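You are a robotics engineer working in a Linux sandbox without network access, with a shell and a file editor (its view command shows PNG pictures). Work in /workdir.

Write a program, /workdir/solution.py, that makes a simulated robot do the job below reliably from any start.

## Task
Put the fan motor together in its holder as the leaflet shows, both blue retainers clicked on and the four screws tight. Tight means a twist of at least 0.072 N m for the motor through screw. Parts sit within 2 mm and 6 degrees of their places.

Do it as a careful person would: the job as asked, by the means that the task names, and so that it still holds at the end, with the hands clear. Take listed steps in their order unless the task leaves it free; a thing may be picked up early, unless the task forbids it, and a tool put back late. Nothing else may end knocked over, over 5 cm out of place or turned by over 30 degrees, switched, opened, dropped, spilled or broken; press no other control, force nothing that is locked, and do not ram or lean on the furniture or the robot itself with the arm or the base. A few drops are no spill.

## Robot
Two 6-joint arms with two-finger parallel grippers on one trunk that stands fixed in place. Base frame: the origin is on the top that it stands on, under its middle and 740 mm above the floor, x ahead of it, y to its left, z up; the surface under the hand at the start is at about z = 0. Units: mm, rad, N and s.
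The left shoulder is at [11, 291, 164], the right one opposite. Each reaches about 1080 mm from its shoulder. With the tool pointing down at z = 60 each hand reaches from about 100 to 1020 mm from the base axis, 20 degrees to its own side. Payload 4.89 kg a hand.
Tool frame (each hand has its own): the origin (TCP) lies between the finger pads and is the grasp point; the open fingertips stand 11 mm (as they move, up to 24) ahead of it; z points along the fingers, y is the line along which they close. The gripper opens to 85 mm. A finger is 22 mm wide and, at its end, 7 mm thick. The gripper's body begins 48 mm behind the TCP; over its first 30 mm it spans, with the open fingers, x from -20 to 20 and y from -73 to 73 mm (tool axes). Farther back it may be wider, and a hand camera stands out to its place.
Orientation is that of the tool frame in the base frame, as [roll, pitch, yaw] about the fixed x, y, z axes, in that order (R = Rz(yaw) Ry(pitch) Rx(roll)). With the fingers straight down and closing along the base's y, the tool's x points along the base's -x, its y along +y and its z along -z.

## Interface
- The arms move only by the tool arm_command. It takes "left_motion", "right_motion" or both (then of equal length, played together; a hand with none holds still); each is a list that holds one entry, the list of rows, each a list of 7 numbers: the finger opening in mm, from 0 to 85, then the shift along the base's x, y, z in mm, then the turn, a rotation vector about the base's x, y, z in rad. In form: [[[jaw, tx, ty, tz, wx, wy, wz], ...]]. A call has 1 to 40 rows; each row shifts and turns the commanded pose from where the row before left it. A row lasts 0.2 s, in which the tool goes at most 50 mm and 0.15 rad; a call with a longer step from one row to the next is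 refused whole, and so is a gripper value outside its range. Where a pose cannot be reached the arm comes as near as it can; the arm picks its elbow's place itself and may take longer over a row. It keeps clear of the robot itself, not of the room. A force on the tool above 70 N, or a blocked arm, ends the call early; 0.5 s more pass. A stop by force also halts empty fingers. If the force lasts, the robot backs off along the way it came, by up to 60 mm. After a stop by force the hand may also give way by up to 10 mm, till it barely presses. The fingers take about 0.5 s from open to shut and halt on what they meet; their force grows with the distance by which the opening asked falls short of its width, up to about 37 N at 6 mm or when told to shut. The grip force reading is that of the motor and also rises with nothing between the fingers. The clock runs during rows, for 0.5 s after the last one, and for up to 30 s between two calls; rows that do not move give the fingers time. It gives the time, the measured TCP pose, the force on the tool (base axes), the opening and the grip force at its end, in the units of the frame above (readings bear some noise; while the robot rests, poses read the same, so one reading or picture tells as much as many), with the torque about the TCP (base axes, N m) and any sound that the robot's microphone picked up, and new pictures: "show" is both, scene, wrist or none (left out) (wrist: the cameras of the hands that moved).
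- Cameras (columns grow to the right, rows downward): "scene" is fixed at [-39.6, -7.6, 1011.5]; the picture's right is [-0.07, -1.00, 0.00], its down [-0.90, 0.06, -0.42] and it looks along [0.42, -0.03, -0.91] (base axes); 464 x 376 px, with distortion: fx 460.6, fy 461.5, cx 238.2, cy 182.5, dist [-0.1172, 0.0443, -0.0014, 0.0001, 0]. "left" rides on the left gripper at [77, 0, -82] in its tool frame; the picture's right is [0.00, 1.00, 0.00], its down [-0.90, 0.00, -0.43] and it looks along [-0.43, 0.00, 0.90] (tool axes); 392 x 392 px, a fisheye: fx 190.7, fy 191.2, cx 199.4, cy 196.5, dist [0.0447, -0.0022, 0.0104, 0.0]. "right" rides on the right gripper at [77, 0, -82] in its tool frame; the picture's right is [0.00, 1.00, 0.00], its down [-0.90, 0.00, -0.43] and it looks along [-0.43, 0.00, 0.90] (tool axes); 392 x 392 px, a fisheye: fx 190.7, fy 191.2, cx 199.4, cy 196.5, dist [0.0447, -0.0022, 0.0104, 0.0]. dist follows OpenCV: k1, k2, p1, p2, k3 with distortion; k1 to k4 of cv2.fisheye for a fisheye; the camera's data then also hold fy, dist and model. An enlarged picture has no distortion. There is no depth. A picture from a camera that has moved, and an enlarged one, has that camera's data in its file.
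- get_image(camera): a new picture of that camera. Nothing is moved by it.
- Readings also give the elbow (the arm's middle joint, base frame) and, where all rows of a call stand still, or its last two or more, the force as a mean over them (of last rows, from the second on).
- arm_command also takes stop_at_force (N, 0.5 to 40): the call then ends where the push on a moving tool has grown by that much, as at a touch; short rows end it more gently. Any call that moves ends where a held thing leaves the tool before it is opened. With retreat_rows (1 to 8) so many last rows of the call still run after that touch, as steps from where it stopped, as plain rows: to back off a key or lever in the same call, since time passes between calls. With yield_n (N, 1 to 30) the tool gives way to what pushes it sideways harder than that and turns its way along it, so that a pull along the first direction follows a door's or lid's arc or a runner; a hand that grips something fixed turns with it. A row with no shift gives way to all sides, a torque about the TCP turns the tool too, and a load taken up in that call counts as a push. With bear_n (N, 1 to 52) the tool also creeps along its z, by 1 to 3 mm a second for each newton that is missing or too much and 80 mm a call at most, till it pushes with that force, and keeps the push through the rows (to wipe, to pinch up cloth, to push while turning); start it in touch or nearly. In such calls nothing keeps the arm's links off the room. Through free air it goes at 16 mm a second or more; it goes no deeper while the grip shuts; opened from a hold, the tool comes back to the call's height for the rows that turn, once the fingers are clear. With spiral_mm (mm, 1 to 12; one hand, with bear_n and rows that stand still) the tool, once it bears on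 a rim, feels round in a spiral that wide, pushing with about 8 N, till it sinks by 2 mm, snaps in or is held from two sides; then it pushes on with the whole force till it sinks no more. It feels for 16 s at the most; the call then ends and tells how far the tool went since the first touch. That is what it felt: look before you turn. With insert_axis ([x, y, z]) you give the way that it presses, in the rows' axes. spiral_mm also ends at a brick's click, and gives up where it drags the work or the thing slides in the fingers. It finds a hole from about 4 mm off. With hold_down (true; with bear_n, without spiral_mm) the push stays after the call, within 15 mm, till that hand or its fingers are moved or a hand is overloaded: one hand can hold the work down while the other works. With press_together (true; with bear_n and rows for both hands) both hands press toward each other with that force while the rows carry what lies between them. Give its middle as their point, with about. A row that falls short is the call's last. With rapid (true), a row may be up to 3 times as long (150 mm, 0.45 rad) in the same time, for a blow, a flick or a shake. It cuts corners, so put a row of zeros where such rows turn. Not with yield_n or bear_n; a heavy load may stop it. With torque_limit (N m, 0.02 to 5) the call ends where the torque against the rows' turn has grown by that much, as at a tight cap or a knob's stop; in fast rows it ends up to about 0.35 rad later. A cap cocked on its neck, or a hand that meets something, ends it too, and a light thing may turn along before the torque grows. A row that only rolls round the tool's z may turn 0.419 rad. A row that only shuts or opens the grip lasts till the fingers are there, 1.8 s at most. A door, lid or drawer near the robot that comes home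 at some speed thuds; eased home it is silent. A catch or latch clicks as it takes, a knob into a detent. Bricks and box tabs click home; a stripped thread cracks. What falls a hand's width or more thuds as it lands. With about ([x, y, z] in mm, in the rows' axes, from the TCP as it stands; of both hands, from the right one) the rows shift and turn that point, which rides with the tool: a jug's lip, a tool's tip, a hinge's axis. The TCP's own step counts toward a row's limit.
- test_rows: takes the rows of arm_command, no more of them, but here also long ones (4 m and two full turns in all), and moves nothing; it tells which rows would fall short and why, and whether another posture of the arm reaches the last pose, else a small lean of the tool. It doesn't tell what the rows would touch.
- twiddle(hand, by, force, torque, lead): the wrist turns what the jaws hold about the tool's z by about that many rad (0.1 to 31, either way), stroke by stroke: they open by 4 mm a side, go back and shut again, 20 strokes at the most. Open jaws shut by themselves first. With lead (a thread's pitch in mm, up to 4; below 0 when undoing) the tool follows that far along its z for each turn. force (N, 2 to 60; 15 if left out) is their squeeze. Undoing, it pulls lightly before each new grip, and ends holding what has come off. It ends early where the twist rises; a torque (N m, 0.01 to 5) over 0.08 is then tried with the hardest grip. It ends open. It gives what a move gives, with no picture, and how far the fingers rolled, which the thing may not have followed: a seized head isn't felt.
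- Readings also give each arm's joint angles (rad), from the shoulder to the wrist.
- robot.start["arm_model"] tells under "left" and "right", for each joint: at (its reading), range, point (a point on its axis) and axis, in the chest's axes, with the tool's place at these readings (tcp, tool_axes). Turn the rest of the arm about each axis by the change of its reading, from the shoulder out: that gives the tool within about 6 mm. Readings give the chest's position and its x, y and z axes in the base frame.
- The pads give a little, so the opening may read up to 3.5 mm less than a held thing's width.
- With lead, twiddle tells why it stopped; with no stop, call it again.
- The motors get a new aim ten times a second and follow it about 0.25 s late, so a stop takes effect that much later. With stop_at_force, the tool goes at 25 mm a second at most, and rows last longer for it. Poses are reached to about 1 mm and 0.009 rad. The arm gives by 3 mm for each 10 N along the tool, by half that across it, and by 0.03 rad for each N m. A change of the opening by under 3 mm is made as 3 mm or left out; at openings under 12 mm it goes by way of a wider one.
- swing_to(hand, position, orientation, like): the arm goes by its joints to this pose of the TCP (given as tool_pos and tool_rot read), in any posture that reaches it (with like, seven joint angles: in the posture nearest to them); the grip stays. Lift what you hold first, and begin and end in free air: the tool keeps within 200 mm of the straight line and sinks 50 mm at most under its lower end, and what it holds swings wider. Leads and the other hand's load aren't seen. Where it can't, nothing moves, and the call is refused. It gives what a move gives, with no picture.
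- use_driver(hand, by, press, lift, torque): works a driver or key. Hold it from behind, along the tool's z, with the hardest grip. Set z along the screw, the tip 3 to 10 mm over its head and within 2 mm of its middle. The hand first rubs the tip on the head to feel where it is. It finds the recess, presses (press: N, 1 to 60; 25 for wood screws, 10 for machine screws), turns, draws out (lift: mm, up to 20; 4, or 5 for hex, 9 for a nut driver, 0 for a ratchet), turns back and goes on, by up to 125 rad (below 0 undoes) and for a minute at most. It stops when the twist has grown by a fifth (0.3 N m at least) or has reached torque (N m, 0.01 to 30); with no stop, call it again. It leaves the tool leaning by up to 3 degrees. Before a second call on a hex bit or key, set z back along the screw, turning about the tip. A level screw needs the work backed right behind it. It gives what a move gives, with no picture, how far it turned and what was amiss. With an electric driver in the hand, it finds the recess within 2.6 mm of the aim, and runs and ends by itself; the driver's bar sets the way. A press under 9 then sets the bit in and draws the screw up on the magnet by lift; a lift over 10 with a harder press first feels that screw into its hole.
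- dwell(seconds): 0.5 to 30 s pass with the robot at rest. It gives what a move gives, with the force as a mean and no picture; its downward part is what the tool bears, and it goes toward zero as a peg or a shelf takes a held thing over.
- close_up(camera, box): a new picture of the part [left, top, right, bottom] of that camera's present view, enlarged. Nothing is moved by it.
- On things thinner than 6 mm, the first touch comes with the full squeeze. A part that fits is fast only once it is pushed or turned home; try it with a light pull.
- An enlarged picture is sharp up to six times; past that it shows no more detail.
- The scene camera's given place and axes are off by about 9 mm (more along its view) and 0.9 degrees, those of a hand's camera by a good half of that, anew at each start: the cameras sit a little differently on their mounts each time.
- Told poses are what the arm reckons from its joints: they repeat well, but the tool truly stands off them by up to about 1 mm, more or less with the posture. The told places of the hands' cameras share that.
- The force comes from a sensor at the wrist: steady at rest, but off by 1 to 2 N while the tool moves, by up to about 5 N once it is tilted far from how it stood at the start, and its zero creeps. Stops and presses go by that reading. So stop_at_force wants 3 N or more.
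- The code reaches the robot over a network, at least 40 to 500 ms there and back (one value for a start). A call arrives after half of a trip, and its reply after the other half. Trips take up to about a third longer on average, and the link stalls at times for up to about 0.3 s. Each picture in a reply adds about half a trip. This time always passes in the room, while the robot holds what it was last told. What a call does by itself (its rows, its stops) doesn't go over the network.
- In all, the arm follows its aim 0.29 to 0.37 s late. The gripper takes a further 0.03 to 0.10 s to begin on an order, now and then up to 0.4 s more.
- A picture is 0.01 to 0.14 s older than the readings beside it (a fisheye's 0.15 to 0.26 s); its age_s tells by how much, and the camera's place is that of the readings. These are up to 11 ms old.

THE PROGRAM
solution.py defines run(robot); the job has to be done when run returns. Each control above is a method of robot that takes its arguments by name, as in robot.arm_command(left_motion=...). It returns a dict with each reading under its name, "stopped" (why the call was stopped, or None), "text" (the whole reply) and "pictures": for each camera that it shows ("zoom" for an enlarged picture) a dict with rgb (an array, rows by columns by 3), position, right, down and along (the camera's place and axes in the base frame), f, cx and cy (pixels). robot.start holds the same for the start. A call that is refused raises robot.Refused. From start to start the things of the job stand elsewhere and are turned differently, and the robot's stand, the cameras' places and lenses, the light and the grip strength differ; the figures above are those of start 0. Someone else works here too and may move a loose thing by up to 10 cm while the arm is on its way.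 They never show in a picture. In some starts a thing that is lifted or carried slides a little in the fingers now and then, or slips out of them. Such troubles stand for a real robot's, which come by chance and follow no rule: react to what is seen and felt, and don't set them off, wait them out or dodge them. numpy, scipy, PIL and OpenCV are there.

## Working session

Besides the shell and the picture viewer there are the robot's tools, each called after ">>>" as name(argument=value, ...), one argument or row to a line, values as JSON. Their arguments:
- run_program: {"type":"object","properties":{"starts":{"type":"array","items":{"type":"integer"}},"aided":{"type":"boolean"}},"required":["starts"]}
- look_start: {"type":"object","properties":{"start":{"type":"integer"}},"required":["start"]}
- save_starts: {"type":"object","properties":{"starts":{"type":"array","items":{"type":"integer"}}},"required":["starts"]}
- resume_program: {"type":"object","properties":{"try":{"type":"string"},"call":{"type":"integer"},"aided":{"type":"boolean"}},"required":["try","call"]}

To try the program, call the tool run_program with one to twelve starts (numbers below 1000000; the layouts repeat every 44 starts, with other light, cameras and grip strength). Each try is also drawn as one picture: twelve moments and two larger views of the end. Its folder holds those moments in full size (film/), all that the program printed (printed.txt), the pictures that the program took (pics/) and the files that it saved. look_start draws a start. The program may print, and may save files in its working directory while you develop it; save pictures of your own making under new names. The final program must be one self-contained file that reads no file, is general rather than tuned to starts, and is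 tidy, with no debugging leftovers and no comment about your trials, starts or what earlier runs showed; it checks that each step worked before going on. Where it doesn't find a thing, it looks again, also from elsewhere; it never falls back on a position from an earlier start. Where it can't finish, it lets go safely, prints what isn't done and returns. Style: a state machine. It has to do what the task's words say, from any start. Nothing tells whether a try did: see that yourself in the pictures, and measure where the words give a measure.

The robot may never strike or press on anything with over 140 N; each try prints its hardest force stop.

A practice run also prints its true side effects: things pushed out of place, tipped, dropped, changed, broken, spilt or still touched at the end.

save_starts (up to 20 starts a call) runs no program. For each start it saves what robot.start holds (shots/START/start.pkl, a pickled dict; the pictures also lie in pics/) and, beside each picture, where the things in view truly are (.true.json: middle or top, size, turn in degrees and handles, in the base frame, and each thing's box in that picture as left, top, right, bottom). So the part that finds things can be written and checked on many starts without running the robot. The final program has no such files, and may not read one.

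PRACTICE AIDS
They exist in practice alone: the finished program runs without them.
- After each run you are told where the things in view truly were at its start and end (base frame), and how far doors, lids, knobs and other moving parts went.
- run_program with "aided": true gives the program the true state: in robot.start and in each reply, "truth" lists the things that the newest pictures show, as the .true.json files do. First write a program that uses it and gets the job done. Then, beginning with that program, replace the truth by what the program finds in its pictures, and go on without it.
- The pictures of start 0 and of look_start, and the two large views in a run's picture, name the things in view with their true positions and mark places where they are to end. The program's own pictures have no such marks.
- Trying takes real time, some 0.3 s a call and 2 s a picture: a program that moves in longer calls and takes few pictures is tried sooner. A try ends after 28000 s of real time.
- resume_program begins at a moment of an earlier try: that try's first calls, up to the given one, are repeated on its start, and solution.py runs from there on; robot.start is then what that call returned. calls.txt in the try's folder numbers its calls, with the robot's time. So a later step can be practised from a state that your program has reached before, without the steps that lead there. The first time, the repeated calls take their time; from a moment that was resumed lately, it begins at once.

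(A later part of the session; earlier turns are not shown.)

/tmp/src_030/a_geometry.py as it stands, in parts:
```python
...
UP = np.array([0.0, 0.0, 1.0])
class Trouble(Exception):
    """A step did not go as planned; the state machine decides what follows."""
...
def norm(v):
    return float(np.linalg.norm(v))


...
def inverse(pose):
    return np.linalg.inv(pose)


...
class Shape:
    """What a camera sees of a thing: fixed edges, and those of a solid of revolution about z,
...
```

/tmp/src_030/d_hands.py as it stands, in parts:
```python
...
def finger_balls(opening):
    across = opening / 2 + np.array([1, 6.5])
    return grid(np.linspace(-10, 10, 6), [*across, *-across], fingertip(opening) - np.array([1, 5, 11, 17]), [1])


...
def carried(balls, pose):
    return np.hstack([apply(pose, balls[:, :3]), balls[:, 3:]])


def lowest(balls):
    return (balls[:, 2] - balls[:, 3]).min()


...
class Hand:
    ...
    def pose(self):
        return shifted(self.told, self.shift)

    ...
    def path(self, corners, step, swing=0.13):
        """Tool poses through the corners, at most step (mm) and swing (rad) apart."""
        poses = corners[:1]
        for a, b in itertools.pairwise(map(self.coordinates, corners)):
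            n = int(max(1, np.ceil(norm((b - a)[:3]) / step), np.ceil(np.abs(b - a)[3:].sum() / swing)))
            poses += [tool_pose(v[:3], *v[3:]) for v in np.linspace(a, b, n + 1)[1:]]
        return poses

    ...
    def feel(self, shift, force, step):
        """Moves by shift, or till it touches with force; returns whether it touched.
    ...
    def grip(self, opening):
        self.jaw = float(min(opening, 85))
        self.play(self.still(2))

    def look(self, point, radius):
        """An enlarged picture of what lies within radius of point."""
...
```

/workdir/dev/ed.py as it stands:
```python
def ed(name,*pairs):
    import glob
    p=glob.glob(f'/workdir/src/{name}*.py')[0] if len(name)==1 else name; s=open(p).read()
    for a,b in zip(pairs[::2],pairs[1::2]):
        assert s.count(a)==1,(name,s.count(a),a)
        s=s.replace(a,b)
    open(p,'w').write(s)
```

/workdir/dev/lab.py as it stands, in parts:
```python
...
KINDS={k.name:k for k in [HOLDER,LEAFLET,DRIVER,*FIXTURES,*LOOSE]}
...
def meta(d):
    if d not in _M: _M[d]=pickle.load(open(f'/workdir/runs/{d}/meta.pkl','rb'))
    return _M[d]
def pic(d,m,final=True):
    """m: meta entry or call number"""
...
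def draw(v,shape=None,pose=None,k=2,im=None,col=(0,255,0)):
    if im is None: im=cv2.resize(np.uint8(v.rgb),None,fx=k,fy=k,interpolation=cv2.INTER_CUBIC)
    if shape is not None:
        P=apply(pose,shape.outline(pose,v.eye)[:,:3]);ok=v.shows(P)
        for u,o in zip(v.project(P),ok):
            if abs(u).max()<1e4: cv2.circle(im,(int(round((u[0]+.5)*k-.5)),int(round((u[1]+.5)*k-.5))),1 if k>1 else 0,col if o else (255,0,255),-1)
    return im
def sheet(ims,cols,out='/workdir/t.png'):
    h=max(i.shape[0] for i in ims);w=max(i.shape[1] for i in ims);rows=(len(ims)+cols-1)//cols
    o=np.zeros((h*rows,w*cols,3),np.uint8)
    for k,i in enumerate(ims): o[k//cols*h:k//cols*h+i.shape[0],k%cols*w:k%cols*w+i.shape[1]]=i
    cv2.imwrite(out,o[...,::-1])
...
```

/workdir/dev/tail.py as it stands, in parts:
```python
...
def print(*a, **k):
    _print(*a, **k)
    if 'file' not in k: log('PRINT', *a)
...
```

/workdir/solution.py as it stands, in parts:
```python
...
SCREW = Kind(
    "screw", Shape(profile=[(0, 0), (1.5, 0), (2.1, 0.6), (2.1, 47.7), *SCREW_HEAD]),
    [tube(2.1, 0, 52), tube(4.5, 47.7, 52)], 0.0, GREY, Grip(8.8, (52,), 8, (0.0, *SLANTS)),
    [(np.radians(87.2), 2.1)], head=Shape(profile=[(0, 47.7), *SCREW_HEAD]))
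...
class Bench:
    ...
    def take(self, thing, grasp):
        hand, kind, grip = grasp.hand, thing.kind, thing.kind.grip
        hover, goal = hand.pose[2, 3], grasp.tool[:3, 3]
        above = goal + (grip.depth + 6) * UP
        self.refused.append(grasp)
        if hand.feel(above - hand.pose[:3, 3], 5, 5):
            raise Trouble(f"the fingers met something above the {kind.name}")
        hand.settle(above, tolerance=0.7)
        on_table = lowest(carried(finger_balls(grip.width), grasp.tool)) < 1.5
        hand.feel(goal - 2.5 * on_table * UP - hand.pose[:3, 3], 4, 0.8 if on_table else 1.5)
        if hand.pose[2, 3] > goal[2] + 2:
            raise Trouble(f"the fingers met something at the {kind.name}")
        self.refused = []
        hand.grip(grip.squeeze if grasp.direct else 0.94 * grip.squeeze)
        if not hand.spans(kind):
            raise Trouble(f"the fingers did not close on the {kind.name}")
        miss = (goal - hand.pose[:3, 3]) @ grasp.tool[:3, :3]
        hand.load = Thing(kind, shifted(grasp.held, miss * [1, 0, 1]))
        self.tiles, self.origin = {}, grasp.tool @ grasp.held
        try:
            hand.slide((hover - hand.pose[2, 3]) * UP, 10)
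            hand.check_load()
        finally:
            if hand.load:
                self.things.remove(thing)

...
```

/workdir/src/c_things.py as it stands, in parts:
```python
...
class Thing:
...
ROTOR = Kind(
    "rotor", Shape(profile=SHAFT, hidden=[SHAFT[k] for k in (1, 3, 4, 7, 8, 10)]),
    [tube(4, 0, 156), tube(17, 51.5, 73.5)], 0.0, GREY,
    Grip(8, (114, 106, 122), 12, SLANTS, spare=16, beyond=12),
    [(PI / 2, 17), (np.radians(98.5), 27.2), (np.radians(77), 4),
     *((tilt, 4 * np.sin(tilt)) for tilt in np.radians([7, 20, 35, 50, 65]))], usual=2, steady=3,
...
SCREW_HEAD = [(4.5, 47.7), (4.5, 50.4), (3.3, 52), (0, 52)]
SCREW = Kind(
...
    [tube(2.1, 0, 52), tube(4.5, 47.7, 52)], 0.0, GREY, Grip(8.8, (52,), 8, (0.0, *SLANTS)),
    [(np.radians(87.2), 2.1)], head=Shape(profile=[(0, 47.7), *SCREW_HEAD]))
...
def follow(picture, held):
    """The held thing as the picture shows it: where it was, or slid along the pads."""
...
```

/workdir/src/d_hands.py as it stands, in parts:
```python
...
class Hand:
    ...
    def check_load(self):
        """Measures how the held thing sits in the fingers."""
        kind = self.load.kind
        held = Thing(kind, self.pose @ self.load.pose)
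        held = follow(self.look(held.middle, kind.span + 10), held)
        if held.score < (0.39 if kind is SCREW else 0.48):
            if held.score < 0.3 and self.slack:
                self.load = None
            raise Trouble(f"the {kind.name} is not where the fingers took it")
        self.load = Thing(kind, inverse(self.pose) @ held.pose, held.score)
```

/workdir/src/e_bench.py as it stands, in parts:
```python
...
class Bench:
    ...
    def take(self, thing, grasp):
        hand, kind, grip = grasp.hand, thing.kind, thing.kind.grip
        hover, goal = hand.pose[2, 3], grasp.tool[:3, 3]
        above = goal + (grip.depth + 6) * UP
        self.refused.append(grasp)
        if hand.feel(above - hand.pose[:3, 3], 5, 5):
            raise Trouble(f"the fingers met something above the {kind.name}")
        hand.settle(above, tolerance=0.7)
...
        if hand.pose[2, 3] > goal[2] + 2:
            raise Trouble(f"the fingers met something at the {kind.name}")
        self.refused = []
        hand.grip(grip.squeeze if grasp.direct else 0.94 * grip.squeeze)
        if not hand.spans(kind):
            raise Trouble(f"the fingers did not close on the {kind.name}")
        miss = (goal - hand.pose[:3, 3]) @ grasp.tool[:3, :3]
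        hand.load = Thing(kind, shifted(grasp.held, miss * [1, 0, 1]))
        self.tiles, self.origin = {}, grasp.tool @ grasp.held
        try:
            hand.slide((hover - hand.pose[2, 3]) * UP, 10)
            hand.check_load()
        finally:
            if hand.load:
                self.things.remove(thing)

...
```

```bash
cd /workdir && cat > /tmp/e2.py <<'EOF'
exec(open('/workdir/dev/ed.py').read())
ed('c','''    "screw", Shape(profile=[(0, 0), (1.5, 0), (2.1, 0.6), (2.1, 47.7), *SCREW_HEAD]),
''','''    "screw", Shape(profile=[(0, 0), (1.5, 0), (2.1, 0.6), (2.1, 47.7), *SCREW_HEAD],
                   hidden=[(1.5, 0), (2.1, 47.7), (4.5, 50.4)]),
''')
ed('e','''        on_table = lowest(carried(finger_balls(grip.width), grasp.tool)) < 1.5
        hand.feel(goal - 2.5 * on_table * UP - hand.pose[:3, 3], 4, 0.8 if on_table else 1.5)''',
'''        low = lowest(carried(finger_balls(grip.width), grasp.tool)) < 1.5    # then they feel for the table
        hand.feel(goal - 2.5 * low * UP - hand.pose[:3, 3], 4, 0.8 if low else 1.5)''')
EOF
python /tmp/e2.py; cat > /tmp/v.py <<'EOF'
exec(open('/workdir/dev/lab.py').read())
L=[]
for d in sorted(glob.glob('/workdir/runs/029_start*')+glob.glob('/workdir/runs/030_start*')):
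    d=os.path.basename(d)
    for m in meta(d):
        if m['who']=='check_load' and m['load'] and m['load'][0] in('screw','rotor'):
            p=pic(d,m);k=KINDS[m['load'][0]]
            t=follow(p,Thing(k,p.tool@m['load'][1]))
            L.append((t.score,d,m['n'],k,p,t))
ims=[]
for k in (SCREW,ROTOR):
  for sc,d,n,_,p,t in sorted([l for l in L if l[3] is k],key=lambda l:l[0])[:8]:
    print(k.name,d,n,'%.2f'%sc,(inverse(p.tool)@t.pose)[:3,3])
    ims.append(cv2.resize(draw(p,k.shape,t.pose,2),(400,400),interpolation=cv2.INTER_AREA))
sheet(ims,4)
EOF
OMP_NUM_THREADS=1 python /tmp/v.py
```

```text
screw 030_start24 512 0.32 [ 9.23 -0.03 69.01]
screw 030_start24 508 0.39 [ 8.49  0.23 69.01]
screw 029_start52 646 0.39 [-0.06  0.97 68.79]
screw 029_start142 457 0.40 [-0.19  0.55 68.89]
screw 029_start60 587 0.40 [ 1.11 -0.28 68.89]
screw 029_start142 461 0.40 [ 0.03  0.13 68.89]
screw 029_start9 498 0.43 [ 0.87  0.04 67.81]
screw 029_start56 494 0.43 [ 0.39 -0.27 68.79]
rotor 030_start31 376 0.46 [100.86  -0.    89.07]
rotor 030_start31 372 0.47 [100.6   -0.16  89.67]
rotor 030_start31 369 0.48 [100.81   0.17  89.51]
rotor 029_start56 307 0.52 [105.82  -0.22   0.61]
rotor 029_start134 360 0.55 [99.04  0.39 68.52]
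rotor 030_start29 303 0.55 [89.03 -0.19 66.18]
rotor 030_start22 299 0.58 [80.87 -0.54 93.28]
rotor 029_start151 515 0.58 [81.33  0.26 91.9 ]
```

View /workdir/t.png

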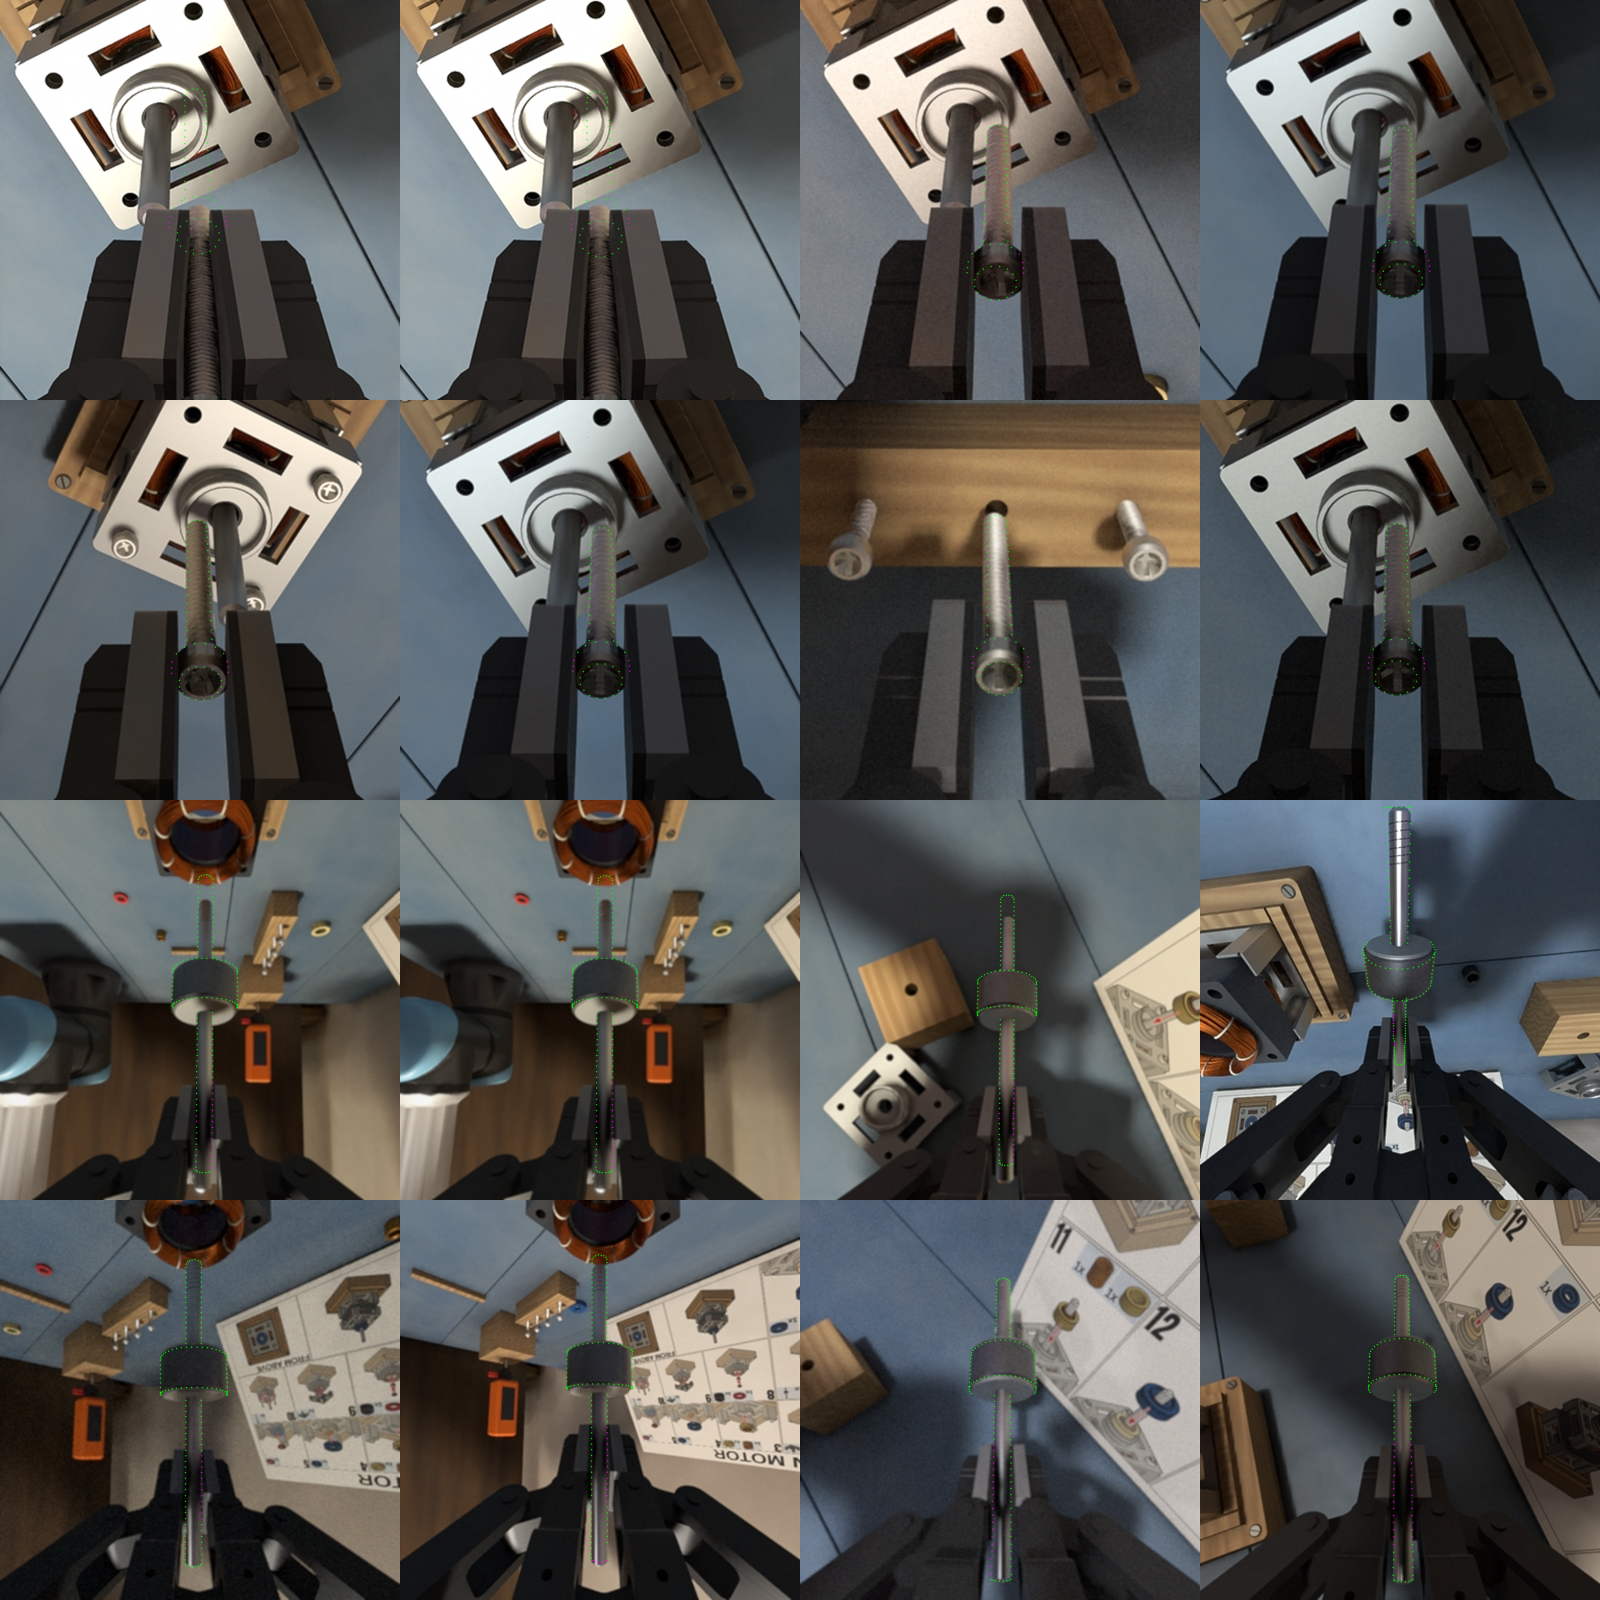

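```bash
cd /workdir && W=200 ./lg 030_start24 494 540 a | grep -v "  test" | head -70
```

```text
 495 1087.3    . arm r 24  [ 409.7 -248.7  104.5] [0. 0.] F [ 0.9 -0.1 -0.2] w 17.6 g 0.2   
 495 1087.3 grasp right [ 410.07 -248.86   72.49] [-0.06  0.  ] held [ 0.    0.   68.49] 
 496 1087.3   measure screw 0.73 tint [-0.13 -0.2   0.21]
 496 1087.3 examined screw foot [ 410.25 -249.58    4.  ] mid [ 410.25 -249.58   30.  ] yaw -0.1 tilt 0.0 sc 1.00 
 498 1090.7    . arm r 8  [ 410.  -249.9  105.3] [-0.  0.] F [ 0.8 -0.3  0.2] w 17.6 g 0.1   
 498 1090.7 grasp right [ 410.25 -249.58   72.49] [-0.06  0.  ] held [ 0.    0.   68.49] 
 499 1092.4    . arm r 4 {'stop_at_force': 5} [ 410.1 -249.8   86.9] [-0.  0.] F [0.8 0.1 0.6] w 17.6 g 0.0   
 500 1095.2    . arm r 10 {'stop_at_force': 4} [ 410.5 -249.7   72.9] [-0.  0.] F [ 0.5 -0.2  0.4] w 17.6 g 0.1   
 501 1096.7    . arm r 2  [ 410.5 -249.7   73. ] [-0.  0.] F [ 0.4 -0.1  0.9] w 8.8 g 46.8   
 502 1098.6    . arm r 5  [ 410.7 -249.6  105.4] [-0. -0.] F [ 0.4  0.  -0.3] w 8.8 g 46.9   
 502 1098.6   nominal [ 0.25  0.   69.  ]
 503 1098.6 load right in tool [ 0.85 -0.01 68.99] screw foot [ 409.57 -249.99   36.41] mid [ 409.89 -249.81   62.41] yaw -0.3 tilt 0.8 sc 0.53 
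 503 1098.6 == STATE PLACE 10 screw cpu 161
 505 1104.9    . arm r 24  [ 380.4 -137.3  123.9] [-118.    1.] F [0.6 0.  0.2] w 8.8 g 46.7   
 507 1109.0    . arm r 14  [344.5  -1.8 248.3] [-118.    1.] F [ 0.5 -0.6 -0.2] w 8.8 g 45.1   
 507 1109.0   nominal [ 0.85 -0.01 68.99]
 508 1109.0   follow 0.29 [ 8.43  0.27 69.01]
 508 1109.0 load right in tool [ 0.85 -0.01 68.99] screw foot [344.51  -1.7  179.3 ] mid [344.58  -1.66 205.3 ] yaw -117.6 tilt 0.2 sc 0.53 
 508 1109.0 PRINT place: the screw is not where the fingers took it
 508 1109.0 == STATE RECOVER 10 screw cpu 161
 509 1110.6    . arm r 2  [344.5  -1.7 253.2] [-118.    1.] F [ 0.5  0.1 -0.4] w 8.8 g 45.4   
 509 1110.6 == STATE PLACE 10 screw cpu 161
 511 1113.4    . arm r 8  [345.1  -1.6 248.7] [-118.    1.] F [0.5 0.5 0.1] w 8.8 g 45.5   
 511 1113.4   nominal [ 0.85 -0.01 68.99]
 512 1113.4   follow 0.37 [ 9.18  0.04 69.03]
 512 1113.4 load right in tool [ 0.85 -0.01 68.99] screw foot [345.11  -1.5  179.7 ] mid [345.18  -1.46 205.7 ] yaw -117.6 tilt 0.2 sc 0.53 
 512 1113.4 PRINT place: the screw is not where the fingers took it
 512 1113.4 == STATE RECOVER 10 screw cpu 161
 513 1115.1    . arm r 2  [345.2  -1.7 253.8] [-118.    1.] F [ 0.4  0.5 -0.1] w 8.8 g 45.5   
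 513 1115.1 == STATE PUT_ASIDE 10 screw cpu 161
 515 1120.9    . arm r 22  [ 410.6 -249.5  139.7] [-0.  0.] F [ 0.4  0.7 -0.3] w 8.8 g 45.1   
 516 1124.6    . arm r 14 {'stop_at_force': 5} [ 410.9 -249.4   83.8] [-0.  0.] F [0.4 0.1 0.5] w 8.8 g 44.3   
 517 1129.5    . arm r 40 {'stop_at_force': 4} [ 411.1 -250.1   56. ] [-0.  0.] F [0.7 0.  0.9] w 8.8 g 45.2 TOUCH  
 518 1130.8    . arm r 24 {'stop_at_force': 4} [ 411.1 -250.1   56. ] [-0.  0.] F [0.8 0.1 1. ] w 8.8 g 45.0 TOUCH  
 519 1132.2    . arm r 2  [ 411.  -250.1   56.2] [-0.  0.] F [0.2 0.1 0.9] w 17.3 g 0.1   
 520 1133.9    . arm r 4  [ 410.9 -250.2  100.4] [-0.  0.] F [ 0.2  0.3 -0.3] w 17.3 g 0.0   
 520 1133.9 == STATE PICK 10 screw cpu 162
 522 1138.8    . arm r 8  [ 410.1 -218.7  105.4] [-0.  0.] F [ 0.3 -0.3  0. ] w 17.3 g 0.0   
 522 1138.8 grasp right [ 410.1  -218.86   72.49] [-0.06  0.  ] held [ 0.    0.   68.49] 
 523 1138.8   measure screw 0.72 tint [-0.14 -0.21  0.18]
 523 1138.8 examined screw foot [ 410.33 -219.45    4.  ] mid [ 410.33 -219.45   30.  ] yaw -0.1 tilt 0.0 sc 1.00 
 525 1142.4    . arm r 8  [ 410.2 -218.7  105.4] [-0. -0.] F [ 0.3 -0.1  0.1] w 17.3 g 0.1   
 525 1142.4 grasp right [ 410.33 -219.45   72.49] [-0.06  0.  ] held [ 0.    0.   68.49] 
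 526 1144.1    . arm r 4 {'stop_at_force': 5} [ 410.2 -219.9   86.6] [-0. -0.] F [0.5 0.  0.3] w 17.3 g 0.1   
 527 1146.9    . arm r 10 {'stop_at_force': 4} [ 410.2 -219.5   72.7] [-0. -0.] F [ 0.6 -0.1  0.6] w 17.3 g 0.0   
 528 1148.8    . arm r 2  [ 410.2 -219.6   72.7] [-0. -0.] F [ 0.9 -0.2  0.5] w 8.8 g 46.2   
 529 1150.6    . arm r 5  [ 409.9 -219.6  105.5] [-0. -0.] F [ 0.8  0.2 -1.1] w 8.8 g 47.2   
 529 1150.6   nominal [-0.13  0.   68.7 ]
 530 1150.6 load right in tool [ 0.51  0.6  68.7 ] screw foot [ 409.05 -219.03   36.8 ] mid [ 409.29 -219.15   62.8 ] yaw -0.1 tilt 0.6 sc 0.64 
 530 1150.6 == STATE PLACE 10 screw cpu 165
 532 1157.2    . arm r 24  [ 384.5 -136.9  123.9] [-117.    1.] F [0.7 0.3 0. ] w 8.8 g 47.7   
 534 1161.2    . arm r 14  [345.5  -1.2 247.6] [-118.   -0.] F [ 1.  -0.5 -0.5] w 8.8 g 47.0   
 534 1161.2   nominal [ 0.51  0.6  68.7 ]
 535 1161.2 load right in tool [ 0.36  0.26 68.69] screw foot [346.05  -0.93 178.91] mid [345.83  -1.12 204.91] yaw -118.0 tilt 0.6 sc 0.50 
 536 1162.8    . arm r 2  [344.9  -1.3 248.3] [-117.    1.] F [ 0.9 -0.1 -0.7] w 8.8 g 47.0   
 537 1167.4    . arm r 19 {'stop_at_force': 5} [345.1  -1.3 173.7] [-117.    1.] F [0.6 0.2 0. ] w 8.8 g 47.0   
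 538 1168.7    . arm r 2  [345.1  -1.3 171.6] [-117.    1.] F [1.  0.1 0.2] w 8.8 g 47.3   
 539 1177.0    . arm r 37 {'stop_at_force': 5} [344.5  -0.7 125.3] [-117.    1.] F [-1.6  1.2  2.8] w 8.8 g 46.6   
 539 1177.0 lowered foot [344.32  -1.06  56.61] home [345.25  -1.48  57.  ]
 540 1178.4    . arm r 2  [345.3  -1.2 124. ] [-117.    1.] F [0.5 0.1 0.5] w 17.6 g 0.2   
```

```bash
cd /workdir && cat > /tmp/e3.py <<'EOF'
exec(open('/workdir/dev/ed.py').read())
ed('d','''        held = follow(self.look(held.middle, kind.span + 10), held)
        if held.score < (0.39 if kind is SCREW else 0.48):
            if held.score < 0.3 and self.slack:
                self.load = None
            raise Trouble(f"the {kind.name} is not where the fingers took it")
        self.load = Thing(kind, inverse(self.pose) @ held.pose, held.score)''',
'''        seen = follow(self.look(held.middle, kind.span + 10), held)
        faint = kind is SCREW and norm(seen.middle - held.middle) < 3    # few of its edges show
        if seen.score < (0.36 if faint else 0.48):
            if seen.score < 0.3 and self.slack:
                self.load = None
            raise Trouble(f"the {kind.name} is not where the fingers took it")
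        self.load = Thing(kind, inverse(self.pose) @ seen.pose, seen.score)''')
EOF
python /tmp/e3.py; for f in runs/02[2-9]_start*/log.txt runs/030_start*/log.txt; do grep -B3 "PRINT.*\(slipped out\|not where the fingers\)" $f | grep -v "nominal\|follow\|test\|load " | awk -v f=$(basename $(dirname $f)) '/\. arm/{last=$0} /PRINT/{sub(/.*\. arm/,"",last); sub(/\{.*\}/,"FEEL",last); print f, $1, substr($0,index($0,"PRINT")+6,48), "|", substr(last,1,40)}'; done | cut -c1-150; python dev/stat.py 029 030
```

```text
023_start1 776 pick: the felt ring is not where the fingers too |  l 7  [ 85.  -57.1  86.1] F [-1.1  0.   
023_start1 820 pick: the felt ring is not where the fingers too |  l 7  [ 84.7 -57.   86.4] F [-1.7 -0.5  
023_start1 868 pick: the felt ring is not where the fingers too |  l 7  [ 84.9 -57.4  86. ] F [-1.8 -0.9  
023_start1 914 pick: the felt ring is not where the fingers too |  l 7  [ 84.3 -57.3  87.3] F [-1.9 -0.9  
023_start2 654 pick: the felt ring is not where the fingers too |  r 7  [ 302.  -428.8   84.2] F [ 0.2 -1.
023_start7 653 pick: the washer is not where the fingers took i |  r 7  [ 358.8 -323.    85.7] F [0.2 0.  
023_start7 724 pick: the washer is not where the fingers took i |  r 7  [ 363.1 -324.4   85.8] F [0.3 0.1 
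023_start7 777 pick: the washer is not where the fingers took i |  l 8  [ 362.9 -326.2   86.9] F [-0.4  1.
025_start47 140 put_aside: the front end shield slipped out of t |  r 14 FEEL [240.4 180.7  59.3] [90. -0.]
025_start50 691 pick: the retainer is not where the fingers took |  l 8  [ 261.7 -191.2   84.4] [63. 24.] F
025_start50 695 place: the retainer is not where the fingers too |  l 17  [270.7 -70.8 209.7] [90. -0.] F [
025_start50 917 pick: the retainer is not where the fingers took |  r 7  [ 282.1 -205.4   85.5] [109.  22.]
025_start50 921 place: the retainer is not where the fingers too |  r 15  [272.3 -68.6 208.5] [90.  0.] F [
025_start55 298 place: the rear end shield is not where the fing |  r 8  [319.9  75.7  79.9] [90. -0.] F [ 
025_start55 960 pick: the front end shield slipped out of the ri |  r 5  [283.6 409.4  83.2] [-38.   0.] F 
025_start59 419 pick: the front end shield slipped out of the le |  l 5  [ 81.6 100.1  84.4] [-19. -45.] F 
027_start9 522 pick: the rotor is not where the fingers took it |  l 6  [352.8 288.4  85.4] [  8. -30.] F 
027_start9 526 place: the rotor is not where the fingers took i |  l 32  [303.1  -9.  220. ] [-45.  60.] F
027_start9 529 put_aside: the rotor slipped out of the left han |  l 40  [186.7 -24.3 216.3] [ 81. -24.] F
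027_start9 760 place: the screw is not where the fingers took i |  r 18  [295.9 -49.5 246.6] [28.  0.] F [
027_start9 764 place: the screw is not where the fingers took i |  r 8  [296.3 -48.3 246.7] [28. -0.] F [ 
028_start47 229 place: the rear end shield is not where the fing | 
028_start47 233 place: the rear end shield is not where the fing | 
028_start47 454 place: the stator slipped out of the left hand |  l 13  [335.   92.8 134.3] [-1.  0.] F [
028_start47 540 pick: the rotor slipped out of the left hand |  l 7  [ 315.4 -123.9   71.6] [-116.  -29
028_start52 1005 place: the rotor is not where the fingers took i | 
028_start52 1009 place: the rotor is not where the fingers took i | 
028_start56 147 place: the bush slipped out of the right hand |  r 12  [351.6 -24.5 108.1] [-0.  0.] F [
028_start56 257 pick: the retainer slipped out of the left hand |  l 7  [ 519.9 -297.6   76.7] [0. 0.] F [
028_start56 410 pick: the rotor slipped out of the left hand |  l 7  [395.9  68.2  87. ] [ -6. -29.] F 
028_start60 226 pick: the felt ring is not where the fingers too | 
028_start60 230 place: the felt ring is not where the fingers to | 
028_start60 532 place: the front end shield slipped out of the r |  r 23  [224.6 386.8 244. ] [-163.   -0.]
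028_start61 326 pick: the rotor is not where the fingers took it | 
028_start61 330 place: the rotor is not where the fingers took i | 
028_start89 704 pick: the felt ring slipped out of the right han |  r 7  [ 84.2 -55.8  45.7] [165.  15.] F 
028_start9 119 pick: the rear end shield slipped out of the rig |  r 7  [469.3 -98.6  83.3] [127.  -0.] F 
028_start9 339 pick: the rotor is not where the fingers took it |  r 7  [469.3 -98.6  83.3] [127.  -0.] F 
028_start9 343 place: the rotor is not where the fingers took i |  r 7  [469.3 -98.6  83.3] [127.  -0.] F 
028_start9 1909 place: the screw is not where the fingers took i |  r 7  [469.3 -98.6  83.3] [127.  -0.] F 
028_start93 434 place: the front end shield slipped out of the r |  r 21  [240.5 332.5 177.5] [93.  0.] F [
029_start142 457 place: the screw is not where the fingers took i | 
029_start146 311 pick: the rotor slipped out of the left hand |  l 6  [508.5 302.3  84.5] [14. -0.] F [ 
029_start146 706 pick: the felt ring is not where the fingers too |  l 6  [508.5 302.3  84.5] [14. -0.] F [ 
029_start146 791 place: the retainer slipped out of the left hand |  l 16  [ 283.3 -151.4   83.8] [180.   0.
029_start52 873 pick: the felt ring is not where the fingers too | 
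029_start52 926 place: the retainer slipped out of the left hand |  l 16  [ 315.9 -108.4  205.4] [1. 0.] F 
029_start56 732 pick: the felt ring is not where the fingers too | 
029_start9 159 pick: the felt ring is not where the fingers too | 
030_start20 709 pick: the felt ring is not where the fingers too | 
030_start21 148 place: the bush slipped out of the left hand |  l 15  [398.3  14.3 132.7] [90.  0.] F [
030_start23 157 pick: the felt ring is not where the fingers too | 
030_start24 508 place: the screw is not where the fingers took i | 
030_start24 512 place: the screw is not where the fingers took i | 
030_start24 626 place: the screw slipped out of the right hand |  r 15  [346.3 -53.8 242.8] [118.  -1.] F
030_start25 464 pick: the sleeve slipped out of the right hand |  r 7  [ 350.4 -267.3   85.1] [-0.  0.] F
030_start25 590 pick: the sleeve slipped out of the right hand |  r 7  [ 464.2 -176.6   65.1] [ 98. -60.]
030_start31 292 place: the rotor slipped out of the left hand |  l 24  [448.  150.4 167.8] [-113.  -45.]
030_start31 350 pick: the rotor slipped out of the left hand |  l 7  [443.7 144.1  76. ] [-114.  -30.] 
030_start31 372 place: the rotor is not where the fingers took i |  l 7  [443.7 144.1  76. ] [-114.  -30.] 
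030_start31 376 place: the rotor is not where the fingers took i |  l 7  [443.7 144.1  76. ] [-114.  -30.] 
 0 rear end low z -0.4..0.1 0.2 feels [2 2 2 2] | xy [0.65 0.67] z -0.8 [0.39 0.4 ] sc [0.57 0.62] tilt 0.3
 1 bush     low z -0.2..0.3 1.2 feels [2 2 2 2] | xy [0.81 0.96] z -0.4 [0.48 0.54] sc [0.68 0.72] tilt 0.4
 2 felt rin low z -1.6..-0.0 1.8 feels [2 2 2 2] | xy [0.92 0.96] z -0.2 [0.8  2.04] sc [0.59 0.66] tilt 0.6
 3 retainer low z -0.5..0.4 0.5 feels [2 2 2 3] | xy [0.82 1.11] z -0.7 [0.53 0.6 ] sc [0.71 0.72] tilt 0.7
 4 washer   low z 1.0..1.6 1.7 feels [2 2 2 2] | xy [0.67 0.74] z -0.3 [0.34 0.42] sc [0.73 0.75] tilt 0.5
 5 stator   low z -0.2..0.6 0.8 feels [2 2 2 2] | xy [0.97 1.08] z -0.0 [0.66 0.91] sc [0.77 0.8 ] tilt 0.5
 6 rotor    low z -1.4..0.6 2.7 feels [ 4  6  6 15] | xy [1.52 2.21] z -0.2 [1.15 1.31] sc [0.65 0.66] tilt 0.4
 7 sleeve   low z -3.0..-1.4 -1.0 feels [3 3 3 3] | xy [1.58 1.64] z -0.7 [1.06 1.06] sc [0.5  0.51] tilt 0.3
 8 washer   low z -3.3..-1.2 -1.1 feels [3 3 3 3] | xy [1.87 1.88] z -0.5 [0.99 1.32] sc [0.54 0.55] tilt 0.4
 9 front en low z -0.2..1.2 1.7 feels [3 3 3 4] | xy [1.55 1.91] z -0.7 [0.43 0.5 ] sc [0.61 0.71] tilt 0.5
10 screw    low z -1.5..1.7 1.8 feels [ 7  8 18 20] | xy [1.65 1.86] z -0.9 [0.84 1.07] sc [0.58 0.6 ] tilt 0.3
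14 driver   low z -1.7..0.2 0.3 feels [3 3 3 3] | xy [2.73 3.32] z -0.7 [0.67 1.03] sc [0.6  0.63] tilt 1.5
15 bush     low z -0.9..0.2 0.2 feels [3 3 3 3] | xy [1.4 1.4] z -0.5 [0.55 0.94] sc [0.53 0.56] tilt 0.5
16 felt rin low z -1.4..0.1 0.4 feels [2 2 2 3] | xy [0.86 1.21] z -0.3 [0.61 1.88] sc [0.54 0.54] tilt 0.9
17 retainer low z -0.2..0.5 0.7 feels [2 2 2 3] | xy [1.33 1.55] z -0.3 [0.44 0.54] sc [0.55 0.56] tilt 0.6
```

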